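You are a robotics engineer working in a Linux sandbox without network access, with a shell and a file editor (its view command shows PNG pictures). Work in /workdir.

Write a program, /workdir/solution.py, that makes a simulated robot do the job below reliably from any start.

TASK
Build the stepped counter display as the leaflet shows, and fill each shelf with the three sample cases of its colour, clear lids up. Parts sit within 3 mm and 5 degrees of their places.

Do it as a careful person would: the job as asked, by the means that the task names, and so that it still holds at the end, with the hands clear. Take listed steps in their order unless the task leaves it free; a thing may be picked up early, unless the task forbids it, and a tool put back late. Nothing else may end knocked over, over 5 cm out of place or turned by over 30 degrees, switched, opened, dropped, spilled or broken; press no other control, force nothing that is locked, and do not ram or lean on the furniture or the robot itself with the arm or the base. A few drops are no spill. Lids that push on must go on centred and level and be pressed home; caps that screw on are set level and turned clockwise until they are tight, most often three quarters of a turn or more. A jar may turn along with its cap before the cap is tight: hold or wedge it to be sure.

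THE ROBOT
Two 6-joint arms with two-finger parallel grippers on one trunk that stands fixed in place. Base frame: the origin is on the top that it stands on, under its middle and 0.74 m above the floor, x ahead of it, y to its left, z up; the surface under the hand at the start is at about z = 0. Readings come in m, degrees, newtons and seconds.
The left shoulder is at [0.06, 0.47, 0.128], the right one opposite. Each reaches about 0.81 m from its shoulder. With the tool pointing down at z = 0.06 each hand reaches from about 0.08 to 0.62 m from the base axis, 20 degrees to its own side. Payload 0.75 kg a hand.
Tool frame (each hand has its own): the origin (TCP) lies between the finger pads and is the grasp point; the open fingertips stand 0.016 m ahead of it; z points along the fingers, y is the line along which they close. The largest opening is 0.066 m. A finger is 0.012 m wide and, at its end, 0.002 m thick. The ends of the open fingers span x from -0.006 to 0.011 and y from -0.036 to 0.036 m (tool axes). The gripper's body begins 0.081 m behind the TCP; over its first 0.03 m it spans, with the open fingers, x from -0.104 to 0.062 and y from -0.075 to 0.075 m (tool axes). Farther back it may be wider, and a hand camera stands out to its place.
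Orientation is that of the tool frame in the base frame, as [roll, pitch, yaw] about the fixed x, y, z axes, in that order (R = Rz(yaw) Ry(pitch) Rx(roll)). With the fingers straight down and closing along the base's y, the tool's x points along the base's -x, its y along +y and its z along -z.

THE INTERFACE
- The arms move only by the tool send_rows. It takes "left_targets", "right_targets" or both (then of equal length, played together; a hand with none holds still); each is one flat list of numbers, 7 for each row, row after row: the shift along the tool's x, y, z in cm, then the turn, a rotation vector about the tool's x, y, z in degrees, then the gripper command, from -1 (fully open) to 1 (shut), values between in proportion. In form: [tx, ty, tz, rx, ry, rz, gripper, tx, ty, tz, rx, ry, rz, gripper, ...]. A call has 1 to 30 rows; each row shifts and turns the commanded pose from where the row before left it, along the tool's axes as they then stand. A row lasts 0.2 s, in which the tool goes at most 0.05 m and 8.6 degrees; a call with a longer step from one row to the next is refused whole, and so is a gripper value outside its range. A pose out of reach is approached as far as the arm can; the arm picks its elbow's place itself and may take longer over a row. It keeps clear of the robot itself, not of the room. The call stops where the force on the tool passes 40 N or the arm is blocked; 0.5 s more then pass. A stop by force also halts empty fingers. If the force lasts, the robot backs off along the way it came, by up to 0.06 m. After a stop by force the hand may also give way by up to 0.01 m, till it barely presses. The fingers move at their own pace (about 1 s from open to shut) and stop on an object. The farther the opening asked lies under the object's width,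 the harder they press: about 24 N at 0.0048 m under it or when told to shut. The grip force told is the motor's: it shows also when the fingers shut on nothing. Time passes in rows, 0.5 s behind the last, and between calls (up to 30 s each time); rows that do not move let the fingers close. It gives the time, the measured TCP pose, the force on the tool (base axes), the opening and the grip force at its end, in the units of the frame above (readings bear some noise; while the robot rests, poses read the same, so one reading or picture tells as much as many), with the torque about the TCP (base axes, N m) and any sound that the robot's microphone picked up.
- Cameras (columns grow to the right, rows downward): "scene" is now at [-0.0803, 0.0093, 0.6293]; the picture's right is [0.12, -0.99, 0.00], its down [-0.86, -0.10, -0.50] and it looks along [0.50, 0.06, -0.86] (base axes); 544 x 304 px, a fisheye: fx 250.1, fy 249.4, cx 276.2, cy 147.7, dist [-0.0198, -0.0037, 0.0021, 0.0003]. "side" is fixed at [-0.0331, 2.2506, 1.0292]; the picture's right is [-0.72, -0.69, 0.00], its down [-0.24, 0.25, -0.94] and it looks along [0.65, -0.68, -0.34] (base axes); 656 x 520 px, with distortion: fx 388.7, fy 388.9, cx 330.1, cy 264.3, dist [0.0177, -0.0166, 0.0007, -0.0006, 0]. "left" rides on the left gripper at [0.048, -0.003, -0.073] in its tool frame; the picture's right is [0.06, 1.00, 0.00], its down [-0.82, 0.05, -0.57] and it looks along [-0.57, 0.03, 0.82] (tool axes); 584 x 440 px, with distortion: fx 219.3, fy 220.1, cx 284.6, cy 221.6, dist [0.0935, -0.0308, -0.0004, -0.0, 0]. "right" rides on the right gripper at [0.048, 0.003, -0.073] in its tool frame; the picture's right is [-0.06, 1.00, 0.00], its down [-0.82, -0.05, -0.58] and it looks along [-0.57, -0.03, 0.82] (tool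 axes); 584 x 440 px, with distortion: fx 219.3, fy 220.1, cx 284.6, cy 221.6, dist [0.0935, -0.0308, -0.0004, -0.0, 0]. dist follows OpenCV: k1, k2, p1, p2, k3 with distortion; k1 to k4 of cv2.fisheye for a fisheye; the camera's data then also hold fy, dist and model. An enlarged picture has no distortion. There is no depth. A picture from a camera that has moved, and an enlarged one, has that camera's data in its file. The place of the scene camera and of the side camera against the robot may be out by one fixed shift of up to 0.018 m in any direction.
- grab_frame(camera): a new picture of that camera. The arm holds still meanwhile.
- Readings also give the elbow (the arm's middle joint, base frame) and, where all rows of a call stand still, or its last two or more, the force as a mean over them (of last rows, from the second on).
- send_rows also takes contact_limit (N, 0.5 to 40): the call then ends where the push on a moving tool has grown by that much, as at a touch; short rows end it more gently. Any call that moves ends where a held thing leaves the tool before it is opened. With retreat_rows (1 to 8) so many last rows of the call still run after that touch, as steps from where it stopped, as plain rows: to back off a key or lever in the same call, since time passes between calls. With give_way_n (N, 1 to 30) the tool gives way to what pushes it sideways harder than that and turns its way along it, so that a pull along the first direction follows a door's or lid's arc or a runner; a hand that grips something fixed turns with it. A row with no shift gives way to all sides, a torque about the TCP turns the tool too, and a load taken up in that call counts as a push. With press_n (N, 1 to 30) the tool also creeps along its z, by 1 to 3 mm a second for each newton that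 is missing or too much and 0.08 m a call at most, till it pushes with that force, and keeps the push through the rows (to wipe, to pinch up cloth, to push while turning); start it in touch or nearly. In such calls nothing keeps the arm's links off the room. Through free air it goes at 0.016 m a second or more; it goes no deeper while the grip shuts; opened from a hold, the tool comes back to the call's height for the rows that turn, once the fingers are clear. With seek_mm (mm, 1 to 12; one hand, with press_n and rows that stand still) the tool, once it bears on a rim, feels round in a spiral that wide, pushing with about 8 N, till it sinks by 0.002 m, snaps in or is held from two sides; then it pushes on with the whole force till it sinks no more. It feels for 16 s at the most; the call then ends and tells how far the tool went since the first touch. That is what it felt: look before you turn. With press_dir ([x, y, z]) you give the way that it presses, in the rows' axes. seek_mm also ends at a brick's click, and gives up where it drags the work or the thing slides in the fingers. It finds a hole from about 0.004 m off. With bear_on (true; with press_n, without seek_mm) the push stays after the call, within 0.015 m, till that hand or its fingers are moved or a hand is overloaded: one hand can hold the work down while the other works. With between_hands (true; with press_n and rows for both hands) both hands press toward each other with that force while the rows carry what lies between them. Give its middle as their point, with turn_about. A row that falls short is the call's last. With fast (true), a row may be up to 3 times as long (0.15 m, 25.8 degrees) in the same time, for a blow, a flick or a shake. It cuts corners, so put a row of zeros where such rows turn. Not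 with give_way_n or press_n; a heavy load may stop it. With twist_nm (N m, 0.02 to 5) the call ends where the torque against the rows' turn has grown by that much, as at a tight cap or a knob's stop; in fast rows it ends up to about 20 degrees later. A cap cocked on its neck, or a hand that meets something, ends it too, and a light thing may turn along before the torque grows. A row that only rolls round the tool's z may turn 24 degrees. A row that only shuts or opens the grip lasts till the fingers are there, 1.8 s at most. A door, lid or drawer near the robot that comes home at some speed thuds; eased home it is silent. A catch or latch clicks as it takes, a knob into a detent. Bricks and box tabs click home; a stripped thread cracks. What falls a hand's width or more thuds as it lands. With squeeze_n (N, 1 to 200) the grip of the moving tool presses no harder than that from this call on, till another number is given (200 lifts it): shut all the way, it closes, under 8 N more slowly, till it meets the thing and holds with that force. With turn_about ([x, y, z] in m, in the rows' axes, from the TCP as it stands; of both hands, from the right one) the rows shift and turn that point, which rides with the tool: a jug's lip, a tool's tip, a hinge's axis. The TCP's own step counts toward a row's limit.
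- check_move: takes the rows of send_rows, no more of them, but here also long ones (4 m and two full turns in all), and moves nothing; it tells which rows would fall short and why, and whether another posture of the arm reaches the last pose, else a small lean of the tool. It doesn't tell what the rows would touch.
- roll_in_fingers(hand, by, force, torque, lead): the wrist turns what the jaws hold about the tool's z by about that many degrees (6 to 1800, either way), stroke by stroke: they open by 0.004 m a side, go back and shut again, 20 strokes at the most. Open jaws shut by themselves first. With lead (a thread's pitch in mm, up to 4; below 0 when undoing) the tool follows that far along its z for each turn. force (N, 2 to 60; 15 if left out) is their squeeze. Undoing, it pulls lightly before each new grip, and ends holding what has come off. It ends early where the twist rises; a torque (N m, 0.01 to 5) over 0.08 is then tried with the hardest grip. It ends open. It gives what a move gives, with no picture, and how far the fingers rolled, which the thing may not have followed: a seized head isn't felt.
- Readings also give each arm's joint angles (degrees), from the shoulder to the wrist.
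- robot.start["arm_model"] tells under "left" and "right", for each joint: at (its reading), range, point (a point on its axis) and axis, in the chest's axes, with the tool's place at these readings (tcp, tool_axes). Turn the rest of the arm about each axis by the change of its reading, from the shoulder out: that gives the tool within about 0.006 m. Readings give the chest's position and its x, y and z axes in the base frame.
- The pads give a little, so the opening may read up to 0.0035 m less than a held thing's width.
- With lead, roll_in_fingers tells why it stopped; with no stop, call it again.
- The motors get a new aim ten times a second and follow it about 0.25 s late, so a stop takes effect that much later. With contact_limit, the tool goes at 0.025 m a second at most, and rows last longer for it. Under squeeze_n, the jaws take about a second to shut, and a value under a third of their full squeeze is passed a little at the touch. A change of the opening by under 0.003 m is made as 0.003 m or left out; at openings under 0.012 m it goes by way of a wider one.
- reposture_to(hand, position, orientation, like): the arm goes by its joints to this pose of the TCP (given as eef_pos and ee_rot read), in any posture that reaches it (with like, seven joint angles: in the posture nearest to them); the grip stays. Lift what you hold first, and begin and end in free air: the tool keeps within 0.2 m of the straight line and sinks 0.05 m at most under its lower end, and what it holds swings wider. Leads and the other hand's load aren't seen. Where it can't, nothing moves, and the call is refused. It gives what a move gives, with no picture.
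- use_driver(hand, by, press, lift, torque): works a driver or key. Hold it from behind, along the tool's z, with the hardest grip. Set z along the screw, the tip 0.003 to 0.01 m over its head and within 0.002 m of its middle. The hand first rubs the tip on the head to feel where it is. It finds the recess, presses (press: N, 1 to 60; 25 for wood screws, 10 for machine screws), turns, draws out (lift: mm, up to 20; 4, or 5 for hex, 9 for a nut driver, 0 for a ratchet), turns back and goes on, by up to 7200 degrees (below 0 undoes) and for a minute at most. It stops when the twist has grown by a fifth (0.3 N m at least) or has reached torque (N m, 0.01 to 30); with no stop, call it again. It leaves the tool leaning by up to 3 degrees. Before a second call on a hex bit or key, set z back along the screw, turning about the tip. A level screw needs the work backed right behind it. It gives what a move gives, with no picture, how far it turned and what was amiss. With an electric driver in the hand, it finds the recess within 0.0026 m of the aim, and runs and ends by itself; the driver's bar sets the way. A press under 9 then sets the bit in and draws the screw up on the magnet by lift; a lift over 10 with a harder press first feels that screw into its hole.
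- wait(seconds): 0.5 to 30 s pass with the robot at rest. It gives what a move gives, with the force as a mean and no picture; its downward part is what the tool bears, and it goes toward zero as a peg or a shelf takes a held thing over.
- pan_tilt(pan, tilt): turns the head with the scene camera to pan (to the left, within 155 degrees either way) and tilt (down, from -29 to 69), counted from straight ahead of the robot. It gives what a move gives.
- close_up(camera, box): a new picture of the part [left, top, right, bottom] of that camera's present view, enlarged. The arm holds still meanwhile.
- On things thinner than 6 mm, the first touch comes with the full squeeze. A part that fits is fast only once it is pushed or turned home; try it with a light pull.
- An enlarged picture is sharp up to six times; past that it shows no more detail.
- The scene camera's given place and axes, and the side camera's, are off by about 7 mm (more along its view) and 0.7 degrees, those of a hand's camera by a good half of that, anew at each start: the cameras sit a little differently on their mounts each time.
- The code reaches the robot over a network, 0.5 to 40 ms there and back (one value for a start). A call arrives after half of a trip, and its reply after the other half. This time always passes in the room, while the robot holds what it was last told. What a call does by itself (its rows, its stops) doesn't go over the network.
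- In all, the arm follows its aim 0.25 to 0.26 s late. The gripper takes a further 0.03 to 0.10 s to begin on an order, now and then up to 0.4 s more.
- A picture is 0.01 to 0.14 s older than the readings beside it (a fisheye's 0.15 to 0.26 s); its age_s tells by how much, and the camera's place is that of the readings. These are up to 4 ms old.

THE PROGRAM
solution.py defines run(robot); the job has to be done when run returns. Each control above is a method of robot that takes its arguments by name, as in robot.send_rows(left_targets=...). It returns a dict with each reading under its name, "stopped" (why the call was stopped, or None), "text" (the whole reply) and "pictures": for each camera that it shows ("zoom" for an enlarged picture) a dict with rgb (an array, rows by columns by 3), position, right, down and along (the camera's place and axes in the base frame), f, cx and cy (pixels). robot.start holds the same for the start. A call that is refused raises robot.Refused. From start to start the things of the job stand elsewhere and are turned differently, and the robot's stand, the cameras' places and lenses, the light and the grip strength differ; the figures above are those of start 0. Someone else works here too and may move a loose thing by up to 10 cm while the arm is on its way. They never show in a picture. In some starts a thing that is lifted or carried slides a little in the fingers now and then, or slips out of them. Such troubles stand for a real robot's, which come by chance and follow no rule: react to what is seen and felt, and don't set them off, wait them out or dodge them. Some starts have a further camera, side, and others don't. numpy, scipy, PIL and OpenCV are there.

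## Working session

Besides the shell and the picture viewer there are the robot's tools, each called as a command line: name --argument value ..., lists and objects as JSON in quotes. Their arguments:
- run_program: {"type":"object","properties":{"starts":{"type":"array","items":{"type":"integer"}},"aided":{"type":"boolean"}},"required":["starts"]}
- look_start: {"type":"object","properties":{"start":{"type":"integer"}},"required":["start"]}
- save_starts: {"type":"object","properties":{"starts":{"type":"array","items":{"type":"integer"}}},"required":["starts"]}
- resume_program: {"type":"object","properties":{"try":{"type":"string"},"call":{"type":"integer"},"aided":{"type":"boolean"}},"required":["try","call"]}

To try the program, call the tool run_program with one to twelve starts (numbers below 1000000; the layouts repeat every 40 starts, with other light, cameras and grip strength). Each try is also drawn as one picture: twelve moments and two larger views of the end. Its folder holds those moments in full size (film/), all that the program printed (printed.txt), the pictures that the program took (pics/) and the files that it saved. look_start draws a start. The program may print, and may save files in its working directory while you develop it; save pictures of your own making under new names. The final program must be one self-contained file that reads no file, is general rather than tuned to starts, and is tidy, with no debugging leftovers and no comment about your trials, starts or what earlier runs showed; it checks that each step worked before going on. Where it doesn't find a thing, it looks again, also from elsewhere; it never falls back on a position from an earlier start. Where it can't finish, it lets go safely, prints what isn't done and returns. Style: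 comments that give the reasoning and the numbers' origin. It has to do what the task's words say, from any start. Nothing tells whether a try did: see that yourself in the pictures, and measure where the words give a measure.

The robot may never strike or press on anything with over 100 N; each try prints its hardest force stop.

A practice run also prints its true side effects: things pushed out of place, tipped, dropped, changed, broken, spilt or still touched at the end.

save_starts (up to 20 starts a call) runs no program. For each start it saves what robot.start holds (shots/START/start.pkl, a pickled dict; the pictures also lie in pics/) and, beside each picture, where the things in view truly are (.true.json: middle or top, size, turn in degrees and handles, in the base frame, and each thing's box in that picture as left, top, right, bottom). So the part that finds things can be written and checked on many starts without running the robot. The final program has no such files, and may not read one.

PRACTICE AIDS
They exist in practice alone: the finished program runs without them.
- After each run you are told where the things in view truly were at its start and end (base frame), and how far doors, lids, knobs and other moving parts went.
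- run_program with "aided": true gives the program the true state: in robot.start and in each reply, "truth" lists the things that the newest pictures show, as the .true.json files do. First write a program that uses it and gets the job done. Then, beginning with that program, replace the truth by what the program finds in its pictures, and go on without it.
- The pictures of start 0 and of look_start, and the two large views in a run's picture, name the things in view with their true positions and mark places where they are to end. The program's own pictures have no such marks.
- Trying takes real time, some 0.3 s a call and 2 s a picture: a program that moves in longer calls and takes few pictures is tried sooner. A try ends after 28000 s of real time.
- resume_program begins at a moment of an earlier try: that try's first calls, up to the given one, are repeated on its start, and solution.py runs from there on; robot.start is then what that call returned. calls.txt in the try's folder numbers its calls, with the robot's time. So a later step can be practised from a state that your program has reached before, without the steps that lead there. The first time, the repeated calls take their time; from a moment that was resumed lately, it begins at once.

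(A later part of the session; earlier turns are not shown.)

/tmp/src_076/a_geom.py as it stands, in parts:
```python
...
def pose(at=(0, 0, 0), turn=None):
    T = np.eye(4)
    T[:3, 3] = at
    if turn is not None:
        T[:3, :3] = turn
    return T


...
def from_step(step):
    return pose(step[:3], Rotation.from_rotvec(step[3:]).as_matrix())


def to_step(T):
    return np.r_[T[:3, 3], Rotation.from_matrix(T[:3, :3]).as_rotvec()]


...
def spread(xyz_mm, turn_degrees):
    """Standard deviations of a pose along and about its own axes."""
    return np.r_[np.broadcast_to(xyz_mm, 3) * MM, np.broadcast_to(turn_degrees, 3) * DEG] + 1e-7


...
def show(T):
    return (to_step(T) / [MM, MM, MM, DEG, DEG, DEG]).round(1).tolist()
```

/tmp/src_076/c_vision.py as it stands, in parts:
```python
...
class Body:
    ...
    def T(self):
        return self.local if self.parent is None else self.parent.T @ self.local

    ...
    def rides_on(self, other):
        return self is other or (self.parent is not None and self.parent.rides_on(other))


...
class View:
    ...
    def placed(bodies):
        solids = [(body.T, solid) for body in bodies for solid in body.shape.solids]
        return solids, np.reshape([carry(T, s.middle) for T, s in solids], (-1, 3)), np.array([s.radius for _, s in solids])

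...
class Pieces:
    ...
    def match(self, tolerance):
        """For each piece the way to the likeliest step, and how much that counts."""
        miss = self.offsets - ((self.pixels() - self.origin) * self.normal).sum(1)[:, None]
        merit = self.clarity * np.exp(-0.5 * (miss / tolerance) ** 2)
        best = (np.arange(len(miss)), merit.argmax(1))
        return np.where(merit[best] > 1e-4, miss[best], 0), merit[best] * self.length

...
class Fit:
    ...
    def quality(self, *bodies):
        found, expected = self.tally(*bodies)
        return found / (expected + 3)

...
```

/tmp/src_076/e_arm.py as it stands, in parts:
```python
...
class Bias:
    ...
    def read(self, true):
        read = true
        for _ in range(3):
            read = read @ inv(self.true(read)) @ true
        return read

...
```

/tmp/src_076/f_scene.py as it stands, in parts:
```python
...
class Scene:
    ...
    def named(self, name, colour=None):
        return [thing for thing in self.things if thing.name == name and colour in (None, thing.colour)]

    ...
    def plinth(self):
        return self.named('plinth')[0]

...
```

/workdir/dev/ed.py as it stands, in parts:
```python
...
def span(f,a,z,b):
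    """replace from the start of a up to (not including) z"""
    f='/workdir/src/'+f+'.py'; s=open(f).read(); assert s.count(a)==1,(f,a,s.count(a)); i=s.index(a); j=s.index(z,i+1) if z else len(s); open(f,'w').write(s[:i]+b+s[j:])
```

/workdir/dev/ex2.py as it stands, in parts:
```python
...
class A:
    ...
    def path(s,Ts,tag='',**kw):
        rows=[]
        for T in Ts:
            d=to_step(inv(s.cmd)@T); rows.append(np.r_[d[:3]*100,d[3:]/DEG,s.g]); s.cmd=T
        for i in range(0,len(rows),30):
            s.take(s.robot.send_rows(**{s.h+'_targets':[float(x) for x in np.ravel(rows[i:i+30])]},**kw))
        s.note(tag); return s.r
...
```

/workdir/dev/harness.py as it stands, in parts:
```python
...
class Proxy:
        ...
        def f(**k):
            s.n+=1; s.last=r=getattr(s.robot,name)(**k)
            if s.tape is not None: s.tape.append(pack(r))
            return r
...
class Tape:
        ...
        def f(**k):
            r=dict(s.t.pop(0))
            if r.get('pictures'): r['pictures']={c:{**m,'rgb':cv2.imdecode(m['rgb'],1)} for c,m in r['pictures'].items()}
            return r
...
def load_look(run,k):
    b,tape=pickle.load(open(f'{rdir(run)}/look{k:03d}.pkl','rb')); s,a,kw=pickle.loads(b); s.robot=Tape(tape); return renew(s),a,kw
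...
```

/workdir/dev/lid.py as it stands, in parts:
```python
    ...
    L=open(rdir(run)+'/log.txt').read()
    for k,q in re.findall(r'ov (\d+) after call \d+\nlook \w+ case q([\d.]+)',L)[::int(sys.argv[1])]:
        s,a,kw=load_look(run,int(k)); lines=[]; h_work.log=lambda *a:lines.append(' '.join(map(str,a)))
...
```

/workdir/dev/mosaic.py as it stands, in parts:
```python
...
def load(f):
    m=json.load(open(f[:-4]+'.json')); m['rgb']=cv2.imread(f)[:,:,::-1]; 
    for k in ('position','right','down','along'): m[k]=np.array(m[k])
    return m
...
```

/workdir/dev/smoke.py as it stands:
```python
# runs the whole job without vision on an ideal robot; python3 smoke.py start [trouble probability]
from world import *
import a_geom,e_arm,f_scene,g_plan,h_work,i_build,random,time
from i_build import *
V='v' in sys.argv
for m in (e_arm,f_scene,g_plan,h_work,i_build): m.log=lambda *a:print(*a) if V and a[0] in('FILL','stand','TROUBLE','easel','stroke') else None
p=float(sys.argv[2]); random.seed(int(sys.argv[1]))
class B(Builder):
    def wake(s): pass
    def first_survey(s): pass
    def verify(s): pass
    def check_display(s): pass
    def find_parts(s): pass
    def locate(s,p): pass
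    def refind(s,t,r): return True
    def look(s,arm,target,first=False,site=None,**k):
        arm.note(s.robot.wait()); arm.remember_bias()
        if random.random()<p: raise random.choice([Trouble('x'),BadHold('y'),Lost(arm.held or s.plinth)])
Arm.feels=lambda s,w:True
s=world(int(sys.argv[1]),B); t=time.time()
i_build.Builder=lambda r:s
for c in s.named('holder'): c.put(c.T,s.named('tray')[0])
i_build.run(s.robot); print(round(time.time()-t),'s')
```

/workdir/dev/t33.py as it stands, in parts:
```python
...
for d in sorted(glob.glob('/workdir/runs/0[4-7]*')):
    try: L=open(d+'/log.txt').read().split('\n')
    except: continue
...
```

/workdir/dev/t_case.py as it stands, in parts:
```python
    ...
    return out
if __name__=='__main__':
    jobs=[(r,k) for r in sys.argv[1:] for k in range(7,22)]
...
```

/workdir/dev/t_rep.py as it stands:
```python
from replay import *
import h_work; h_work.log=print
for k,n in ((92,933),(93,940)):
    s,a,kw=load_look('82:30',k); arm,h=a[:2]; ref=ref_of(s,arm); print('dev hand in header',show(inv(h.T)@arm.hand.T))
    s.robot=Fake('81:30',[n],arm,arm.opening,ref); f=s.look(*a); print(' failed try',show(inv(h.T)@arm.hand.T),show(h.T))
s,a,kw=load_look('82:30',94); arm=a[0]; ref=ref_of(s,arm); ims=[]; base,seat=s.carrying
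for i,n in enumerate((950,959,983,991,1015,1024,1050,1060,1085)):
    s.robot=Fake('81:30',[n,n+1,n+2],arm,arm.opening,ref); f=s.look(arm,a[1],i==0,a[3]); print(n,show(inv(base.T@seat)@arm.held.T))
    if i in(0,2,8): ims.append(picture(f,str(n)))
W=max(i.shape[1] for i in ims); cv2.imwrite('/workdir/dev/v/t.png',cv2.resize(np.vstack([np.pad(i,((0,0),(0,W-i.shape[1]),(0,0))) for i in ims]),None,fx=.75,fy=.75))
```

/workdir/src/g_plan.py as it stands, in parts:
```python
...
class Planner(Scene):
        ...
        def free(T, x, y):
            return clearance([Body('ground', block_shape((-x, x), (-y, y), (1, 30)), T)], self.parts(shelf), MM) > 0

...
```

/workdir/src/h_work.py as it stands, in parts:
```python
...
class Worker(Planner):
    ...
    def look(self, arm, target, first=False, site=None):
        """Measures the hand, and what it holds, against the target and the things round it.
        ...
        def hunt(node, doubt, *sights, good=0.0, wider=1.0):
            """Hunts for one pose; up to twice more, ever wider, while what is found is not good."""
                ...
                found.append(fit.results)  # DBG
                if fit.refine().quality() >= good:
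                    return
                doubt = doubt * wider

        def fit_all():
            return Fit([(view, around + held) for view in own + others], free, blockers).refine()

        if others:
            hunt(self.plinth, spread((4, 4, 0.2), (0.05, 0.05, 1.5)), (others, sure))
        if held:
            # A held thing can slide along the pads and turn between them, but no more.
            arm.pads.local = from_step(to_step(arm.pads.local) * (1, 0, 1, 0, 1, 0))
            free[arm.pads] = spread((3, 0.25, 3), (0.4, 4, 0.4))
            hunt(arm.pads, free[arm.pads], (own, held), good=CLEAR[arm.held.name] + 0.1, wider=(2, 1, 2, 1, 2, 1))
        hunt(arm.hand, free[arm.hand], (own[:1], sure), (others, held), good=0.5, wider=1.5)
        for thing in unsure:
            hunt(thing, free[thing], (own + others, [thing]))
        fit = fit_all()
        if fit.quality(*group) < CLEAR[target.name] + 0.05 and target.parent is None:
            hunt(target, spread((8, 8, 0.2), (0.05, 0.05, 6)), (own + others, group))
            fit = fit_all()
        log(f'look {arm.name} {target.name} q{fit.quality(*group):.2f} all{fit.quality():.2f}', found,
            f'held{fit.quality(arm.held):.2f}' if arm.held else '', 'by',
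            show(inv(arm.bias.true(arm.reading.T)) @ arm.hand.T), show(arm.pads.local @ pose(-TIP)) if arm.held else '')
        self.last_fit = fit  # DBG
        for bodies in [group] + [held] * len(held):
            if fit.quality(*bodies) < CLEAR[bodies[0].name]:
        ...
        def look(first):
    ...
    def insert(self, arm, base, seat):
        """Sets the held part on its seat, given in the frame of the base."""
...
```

View /workdir/dev/v/t.png

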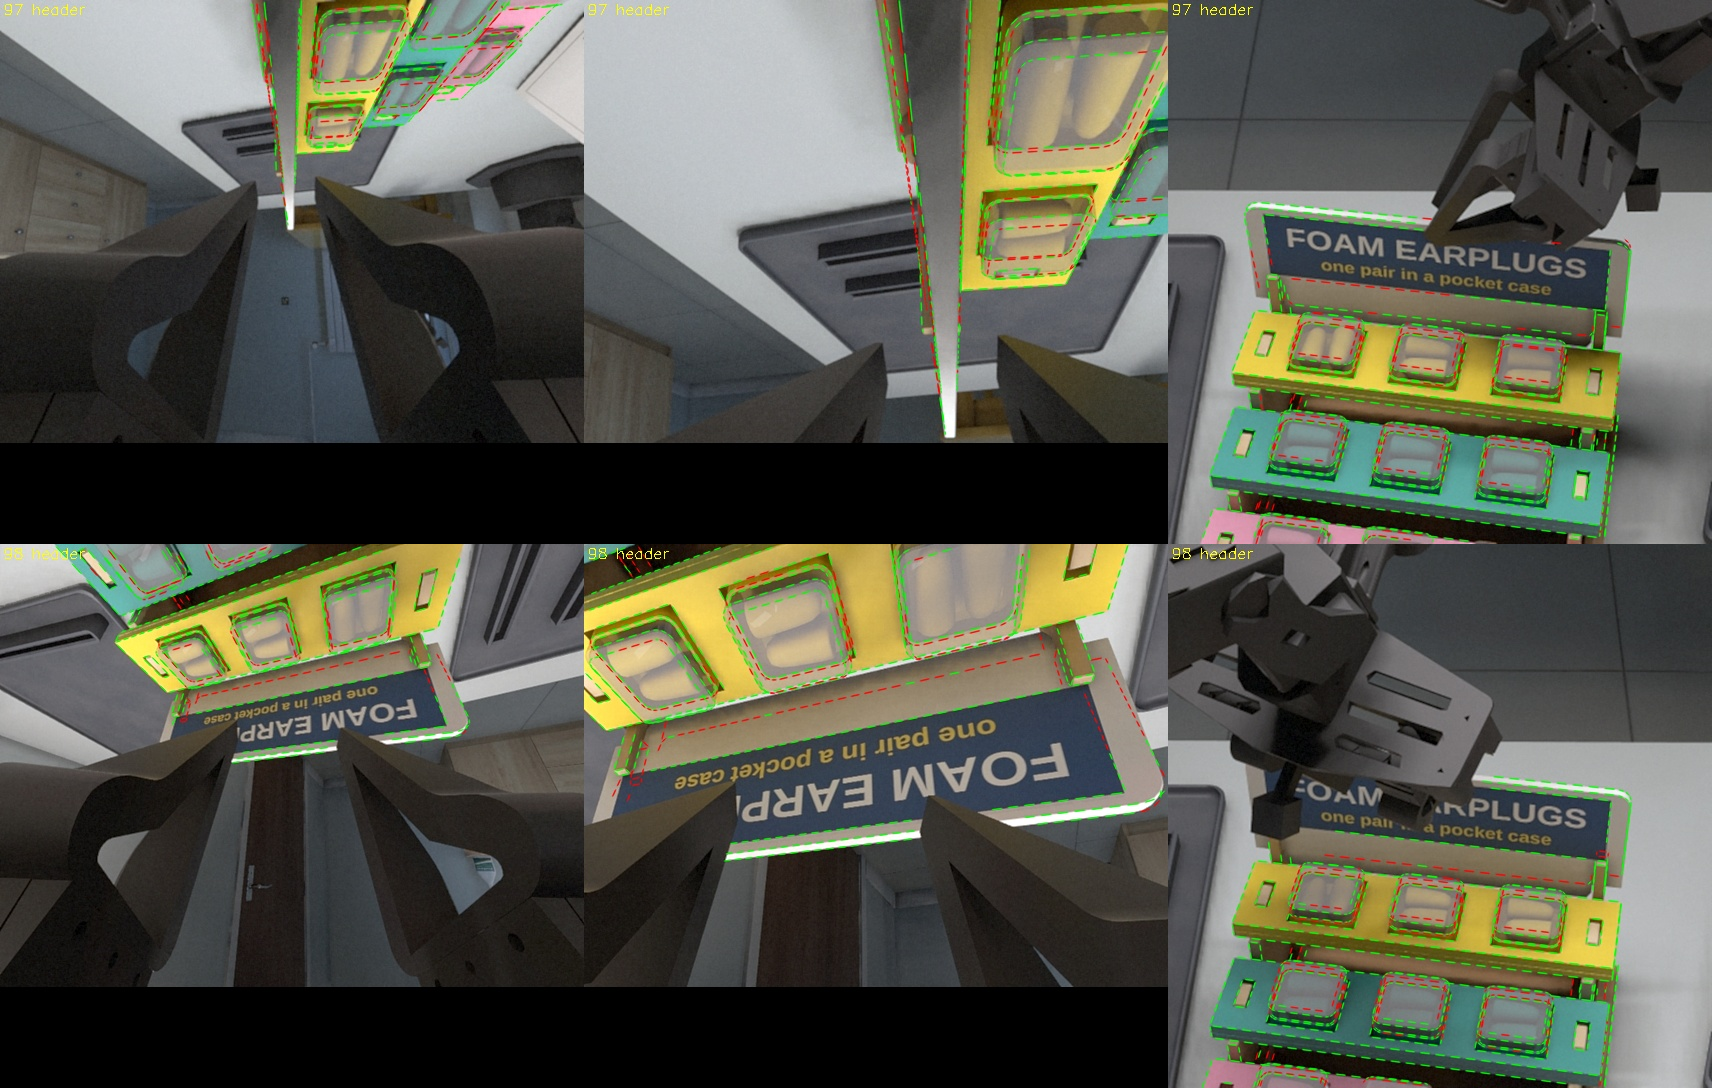

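```bash
cd /workdir/dev; cat > t_head.py <<'E'
import sys; sys.path.insert(0,'/workdir/dev')
from harness import *
from i_build import *
import re,multiprocessing as mp
def job(d):
    run=f"{int(d.split('/')[-1][:3])}:{d.split('start')[1]}"; t=open(d+'/log.txt').read()
    if 'FILL header' not in t: return []
    out=[]
    for k in map(int,re.findall(r'ov (\d+)',t[t.index('FILL header'):])):
        s,a,kw=load_look(run,k); arm=a[0]
        h=arm.held or (a[1] if a[1].name=='header' and a[1].rides_on(s.plinth) else None)
        if not h: continue
        try: f=s.look(*a,**kw)
        except Lost as e: out.append((run,k,'LOST',np.zeros(6),0,0)); continue
        seat=s.plinth.T@pose(np.array((FORK_X,0,BOARD+FORK_FLOOR-TONGUE))*MM)
        seat=min((seat@u for u in h.shape.alike),key=lambda T:gap(T,h.T)[1])
        sc=[p for p in f.pieces if p.body is h and p.view.camera.parent is s.head]
        out.append((run,k,'held' if arm.held else 'set',np.array(show(inv(seat)@h.T)),f.quality(h),sum(p.match(1.0)[1].sum() for p in sc)/(sum(p.length.sum() for p in sc)+3)))
    return out
if __name__=='__main__':
    ds=sorted(sum((glob.glob(f'/workdir/runs/0{r}_*') for r in (68,70,72,77,82)),[]))
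    with mp.Pool(2) as p: res=sum(p.map(job,ds,1),[])
    pickle.dump(res,open(sys.argv[1],'wb')); print(len(res))
E
cd v; time python3 ../t_head.py old.pkl; cd ..; cat > e_head.py <<'E'
from ed import *
span('h_work','''        if others:
            hunt(self.plinth''','''        fit = fit_all()
        if fit.quality(*group) < CLEAR[target.name] + 0.05''','''        def hunt_held(views):
            hunt(arm.pads, free[arm.pads], (views, held), good=CLEAR[arm.held.name] + 0.1, wider=(2, 1, 2, 1, 2, 1))

        # The hand's camera sees the header edge-on, where a wrong pose may show more edge than the right one.
        # So it is hunted in the scene camera's picture, after the hand has been placed.
        edge_on = self.named('header') if others else []
        if others:
            hunt(self.plinth, spread((4, 4, 0.2), (0.05, 0.05, 1.5)), (others, sure))
        if held:
            # A held thing can slide along the pads and turn between them, but no more.
            arm.pads.local = from_step(to_step(arm.pads.local) * (1, 0, 1, 0, 1, 0))
            free[arm.pads] = spread((3, 0.25, 3), (0.4, 4, 0.4))
            if arm.held not in edge_on:
                hunt_held(own)
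        hunt(arm.hand, free[arm.hand], (own[:1], sure), (others, held), good=0.5, wider=1.5)
        if arm.held in edge_on:
            free[arm.pads] = spread((6, 0.25, 6), (0.4, 4, 0.4))  # its print repeats its outline 10 mm farther in
            hunt_held(others)
        for thing in unsure:
            hunt(thing, free[thing], (others if thing in edge_on else own + others, [thing]))
''')
E
python3 e_head.py; cd v;  python3 ../t_head.py new.pkl; python3 - <<'E'
import pickle,numpy as np
o,n=(pickle.load(open(f,'rb')) for f in('old.pkl','new.pkl'))
print('scene q',np.mean([x[5] for x in o]),np.mean([x[5] for x in n]), 'lowest',np.sort([x[5] for x in n])[:8].round(2))
for a,b in zip(o,n):
    if np.abs(a[3]-b[3]).max()>0.7 or 'LOST' in(a[2],b[2]): print(a[0],a[1],a[2],a[3],round(a[4],2),round(a[5],2),'->',b[2],b[3],round(b[4],2),round(b[5],2))
E
python3 ../t_rep.py 2>&1 | sed 's/, / /g' | cut -c1-200 | tail -18
```

```text
91
91
scene q 0.7125987503945438 0.7486159695612457 lowest [0.7  0.7  0.7  0.7  0.71 0.71 0.71 0.71]
68:101 144 held [ 0.2  1.7  2.8  2.1 -0.5  0. ] 0.72 0.54 -> held [-0.2  0.   0.5 -0.  -0.   0. ] 0.79 0.73
68:103 160 held [-0.9 -1.3  1.6 -0.5 -0.1 -0.1] 0.62 0.72 -> held [ 0.2 -0.6  0.6 -0.6 -0.6  0. ] 0.67 0.73
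68:105 162 held [-1.2  0.6 48.8 -0.3  0.4  0.1] 0.69 0.67 -> held [ 0.2  1.  47.9 -0.5 -0.3  0.2] 0.77 0.76
68:105 163 held [-0.1 -0.9 40.  -0.4  0.1  0.1] 0.7 0.7 -> held [ 1.1 -0.2 38.7 -0.5 -0.4  0.1] 0.77 0.76
68:105 164 held [-0.3  0.1  0.7  0.1  0.2 -0. ] 0.71 0.72 -> held [ 0.9  0.5  0.  -0.  -0.4  0. ] 0.8 0.79
68:107 145 held [-2.8 -1.4 -0.9 -2.2  1.7 -0.2] 0.68 0.58 -> held [-0.4  0.3  0.9 -0.9 -0.2 -0.2] 0.72 0.79
70:120 97 held [ 0.7 -7.  47.2  1.1 -1.5  0.2] 0.66 0.45 -> held [-0.4 -8.  49.6 -0.  -0.2  0.2] 0.69 0.72
70:120 99 held [ 0.  -2.1  1.3 -0.3 -0.1 -0.1] 0.69 0.71 -> held [ 0.1 -0.7  0.2  0.2  0.2  0.2] 0.69 0.72
70:124 102 set [ 3.3  1.6  0.3 -0.  -2.9 -0.1] 0.71 0.65 -> set [-0.4  0.1  0.4 -0.1 -0.2 -0.1] 0.72 0.79
70:130 126 held [ 3.8 -6.5 49.1  2.3 -0.1  0.1] 0.67 0.69 -> held [ 2.3 -8.2 51.1  2.3  0.3 -0.1] 0.61 0.72
70:130 127 held [-0.4 -1.4 39.8 -0.3  0.3  0. ] 0.64 0.69 -> held [-1.9 -3.1 41.7 -0.3  0.8 -0.1] 0.61 0.71
70:130 128 held [-0.4 -1.8  8.4 -6.7  0.5 -0.8] 0.63 0.69 -> held [-2.1 -3.5 11.3 -6.4  0.8 -0.8] 0.59 0.7
70:130 129 held [-0.3 -1.1 39.9  0.3  0.3 -0.1] 0.7 0.68 -> held [-1.8 -2.5 41.8  0.4  0.8 -0.2] 0.6 0.71
70:130 130 held [-1.6 -3.5 10.2 -6.   1.2 -0.4] 0.63 0.69 -> held [-1.8 -4.8 11.4 -6.4  0.9 -0.4] 0.65 0.71
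70:130 131 held [ 2.6 -0.4 35.7  0.  -0.6 -0.1] 0.74 0.64 -> held [ 0.3 -4.4 39.9 -0.3 -0.2 -0.5] 0.67 0.72
70:130 132 held [ 1.4  0.8  6.2  0.4 -0.2 -0. ] 0.63 0.56 -> held [-0.7 -2.4  9.9  0.4  0.6 -0.5] 0.66 0.7
72:132 98 held [ 1.4 -6.8 53.2 -0.8 -0.7  0.6] 0.65 0.73 -> held [-0.5 -8.2 55.3 -0.7 -0.2  0.5] 0.7 0.73
72:132 101 set [ 0.3 -0.5  0.2 -0.2 -0.4 -0.2] 0.65 0.75 -> set [ 1.4  0.3 -0.9 -0.2 -0.9 -0. ] 0.66 0.72
72:133 99 held [-1.4  1.5 -1.8  1.3  0.6  0.1] 0.59 0.52 -> held [-0.5  0.1  0.9 -0.3 -0.5 -0. ] 0.71 0.74
72:133 100 set [-0.4 -0.1  1.2 -0.5 -0.7 -0.3] 0.71 0.75 -> set [ 0.9  0.9  0.3 -0.  -1.2  0.1] 0.65 0.75
72:134 106 held [-2.1 -6.2 48.3  0.5 -0.   0.1] 0.58 0.43 -> held [-2.  -7.5 51.  -1.  -0.3 -0. ] 0.71 0.74
72:134 107 held [ 0.7 -0.6 39.9 -0.2 -0.1 -0.2] 0.58 0.43 -> held [ 0.9 -1.8 42.6 -1.7 -0.4 -0.3] 0.72 0.73
72:134 108 held [-0.4  0.2 -2.3 -1.9  0.3  0.1] 0.6 0.52 -> held [-0.4  0.1  3.2 -1.8 -0.4  0.1] 0.71 0.75
72:134 109 set [ 1.5  1.4 -0.3 -0.  -1.1  0.1] 0.66 0.72 -> set [-0.4  0.5  0.8 -0.1 -0.4  0.1] 0.7 0.78
72:135 135 held [ 0.   1.6  1.9  0.7 -0.2 -0.2] 0.62 0.6 -> held [-0.   0.7  0.6 -0.4 -0.1 -0.2] 0.68 0.76
72:136 103 held [-0.1  1.9  2.8  1.6  0.   0.1] 0.69 0.5 -> held [-0.2  0.6  0.8 -0.2  0.1  0.1] 0.77 0.74
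72:138 98 held [-0.   2.7 45.4 -1.9 -0.5 -0. ] 0.74 0.76 -> held [ 0.8  3.1 44.8 -1.9 -0.7 -0. ] 0.74 0.74
72:139 107 set [-0.4  0.6 -0.2 -0.1  0.3 -0. ] 0.78 0.72 -> set [ 0.8  0.6  0.2 -0.1 -0.9 -0. ] 0.85 0.77
72:141 99 held [-0.2  0.8 -2.4  1.8  0.3  0.1] 0.64 0.52 -> held [-0.2 -0.9  0.7  0.1 -0.1 -0. ] 0.71 0.75
72:141 100 set [ 0.  -0.8  0.7 -0.2 -0.2 -0.1] 0.71 0.79 -> set [ 0.8 -0.4  0.1 -0.2 -0.5 -0.1] 0.69 0.78
77:144 99 held [-1.7 -3.2 47.4  1.4 -0.4 -0.3] 0.72 0.74 -> held [-0.5 -2.  46.   1.6 -0.5 -0.2] 0.66 0.74
82:30 97 set [-6.9 -0.   1.3  0.7  6.1 -0.2] 0.57 0.67 -> set [-0.4 -0.2  0.1  0.4  0.9 -0.4] 0.78 0.75
82:30 99 set [-7.9 -0.9  0.6 -0.3  6.9  0.3] 0.78 0.74 -> set [-7.8 -1.3  2.8 -1.   8.7  1. ] 0.61 0.75
82:30 100 set [ 0.2 -0.4  0.2  0.   0.7 -0.3] 0.74 0.77 -> set [-6.4 -1.   3.4 -0.6  8.1  0.6] 0.63 0.75
82:30 104 set [-1.   0.4 -0.3 -0.3  0.9  0.1] 0.73 0.81 -> set [ 0.   0.4  0.1 -0.3  0.4  0.2] 0.71 0.78
look right plinth q0.66 all0.67 [[233 234] [97 97] [38 60]] held0.76 by [-0.4 0.1 0.1 -0.2 -0.1 0.0] [3.3 -0.0 -1.3 0.5 -0.1 -0.2]
950 [2.9 1.9 54.5 -0.7 1.1 -0.2]
look right plinth q0.65 all0.67 [[260 260] [140 140] [61 61]] held0.77 by [0.5 -0.2 0.0 0.0 -0.1 -0.0] [3.1 -0.0 -1.1 0.5 -0.1 -0.2]
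959 [-0.3 6.4 42.6 -0.4 0.3 -0.2]
look right plinth q0.66 all0.67 [[277 277] [160 160] [55 55]] held0.78 by [-0.2 -0.1 0.2 0.1 -0.0 -0.0] [2.9 -0.0 -1.0 0.6 0.6 -0.3]
983 [-0.3 9.8 9.3 0.2 0.5 -0.2]
look right plinth q0.65 all0.67 [[259 259] [134 135] [60 60]] held0.77 by [-0.2 -0.1 -0.0 -0.1 0.0 -0.1] [3.0 -0.0 -1.1 0.5 0.7 -0.2]
991 [-0.5 9.2 40.9 -0.2 0.1 0.1]
look right plinth q0.66 all0.67 [[274 274] [164 166] [55 55]] held0.77 by [0.2 -0.2 0.3 0.1 -0.0 0.1] [2.8 -0.0 -1.1 0.6 1.0 -0.4]
1015 [-0.2 9.1 10.1 -0.4 0.6 -0.2]
look right plinth q0.66 all0.67 [[250 250] [138 138] [60 60]] held0.77 by [-0.1 0.9 -0.8 -0.1 0.1 -0.1] [3.0 0.0 -1.2 0.5 1.1 -0.2]
1024 [-0.9 11.6 44.7 -0.0 0.1 -0.1]
look right plinth q0.66 all0.67 [[271 271] [133 135] [54 54]] held0.76 by [0.3 -0.8 0.8 0.1 -0.0 0.1] [2.3 -0.0 -1.1 0.5 3.2 -0.4]
1050 [-0.3 9.2 8.0 1.1 0.8 -0.2]
look right plinth q0.66 all0.67 [[249 249] [134 134] [58 58]] held0.75 by [0.1 -0.0 -0.7 -0.1 -0.1 -0.1] [2.2 0.0 -0.8 0.4 3.3 -0.3]
1060 [-1.6 13.5 40.5 3.9 1.2 -0.2]
look right plinth q0.66 all0.66 [[277 277] [174 174] [50 50]] held0.75 by [-0.2 0.1 0.3 0.1 0.1 0.0] [2.3 0.1 -1.1 0.6 3.2 -0.4]
1085 [-1.4 17.4 2.6 6.4 1.2 -0.5]
real	2m47.205s
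user	5m19.054s
sys	0m3.048s
```

```bash
cd /workdir/dev; python3 build.py; python3 smoke.py 6 0.03; wc -l /workdir/solution.py; diff /workdir/solution.py /tmp/solution_080.py
```

```text
never read: ['run']
undefined: set()
2451 lines; longer than 130: []
Trying again: the plinth is not where it was
Trying again: y
Trying again: y
Trying again: the plinth is not where it was
The display is built and filled.
12 s
2451 /workdir/solution.py
1937,1942d1936
<         def hunt_held(views):
<             hunt(arm.pads, free[arm.pads], (views, held), good=CLEAR[arm.held.name] + 0.1, wider=(2, 1, 2, 1, 2, 1))
< 
<         # The hand's camera sees the header edge-on, where a wrong pose may show more edge than the right one.
<         # So it is hunted in the scene camera's picture, after the hand has been placed.
<         edge_on = self.named('header') if others else []
1949,1950c1943
<             if arm.held not in edge_on:
<                 hunt_held(own)
---
>             hunt(arm.pads, free[arm.pads], (own, held), good=CLEAR[arm.held.name] + 0.1, wider=(2, 1, 2, 1, 2, 1))
1952,1954d1944
<         if arm.held in edge_on:
<             free[arm.pads] = spread((6, 0.25, 6), (0.4, 4, 0.4))  # its print repeats its outline 10 mm farther in
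<             hunt_held(others)
1956c1946
<             hunt(thing, free[thing], (others if thing in edge_on else own + others, [thing]))
---
>             hunt(thing, free[thing], (own + others, [thing]))
```

View /workdir/dev/v/ends81.png

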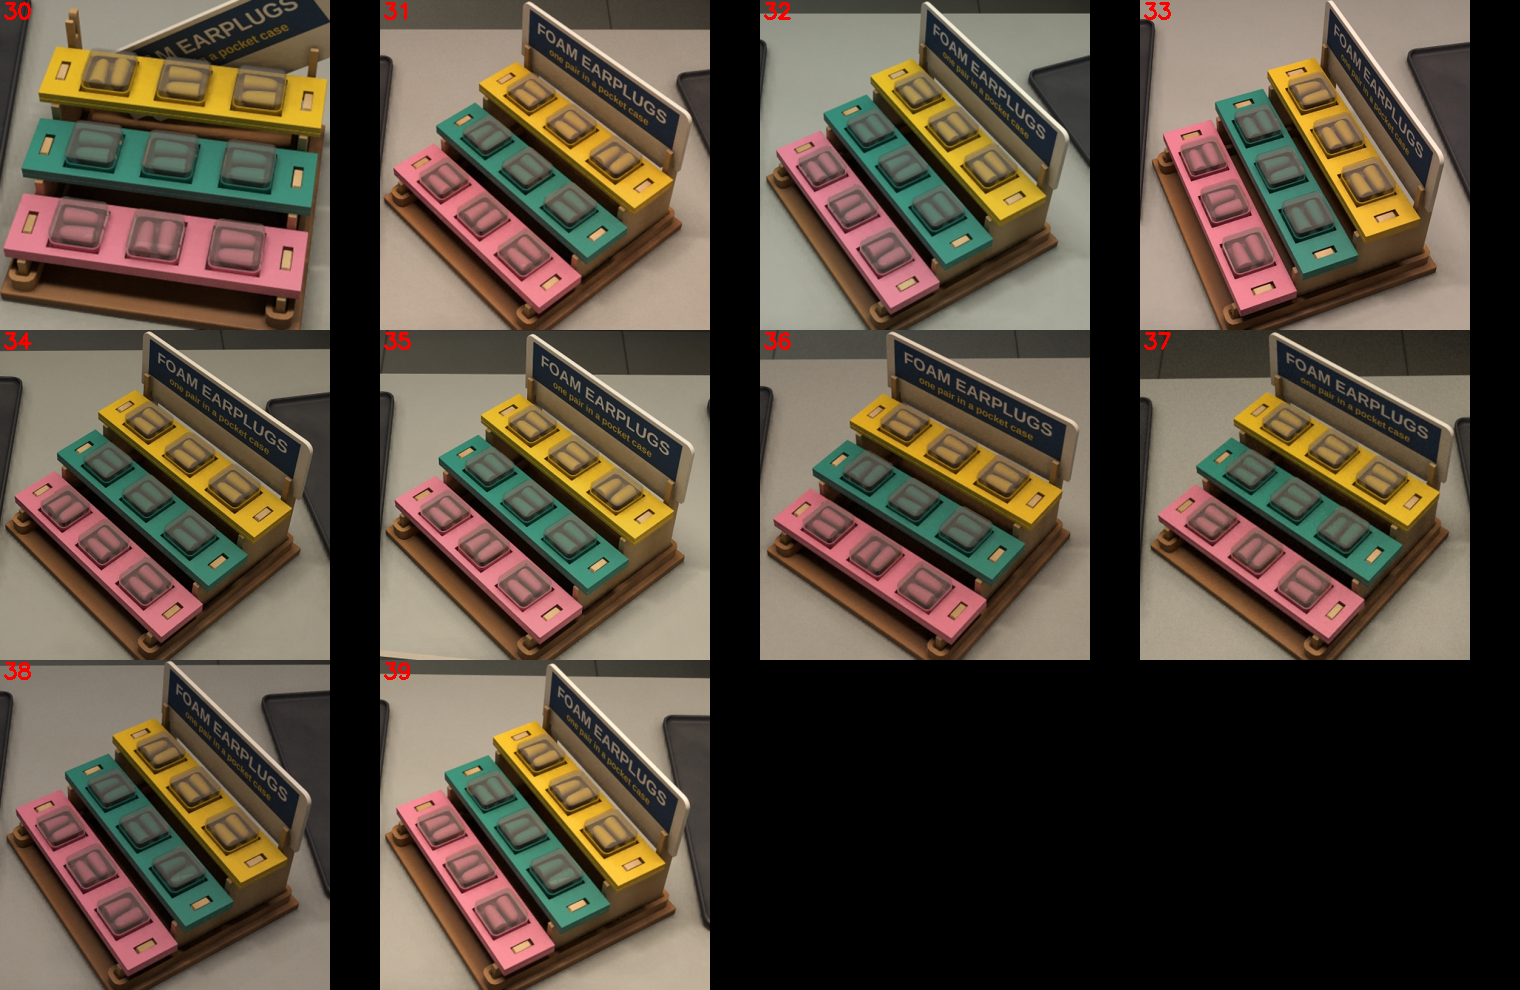

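```bash
cp /workdir/solution.py /tmp/solution_083.py; cp /workdir/solution.py /workdir/solution_safe_083.txt
```

```text
(no output)
```

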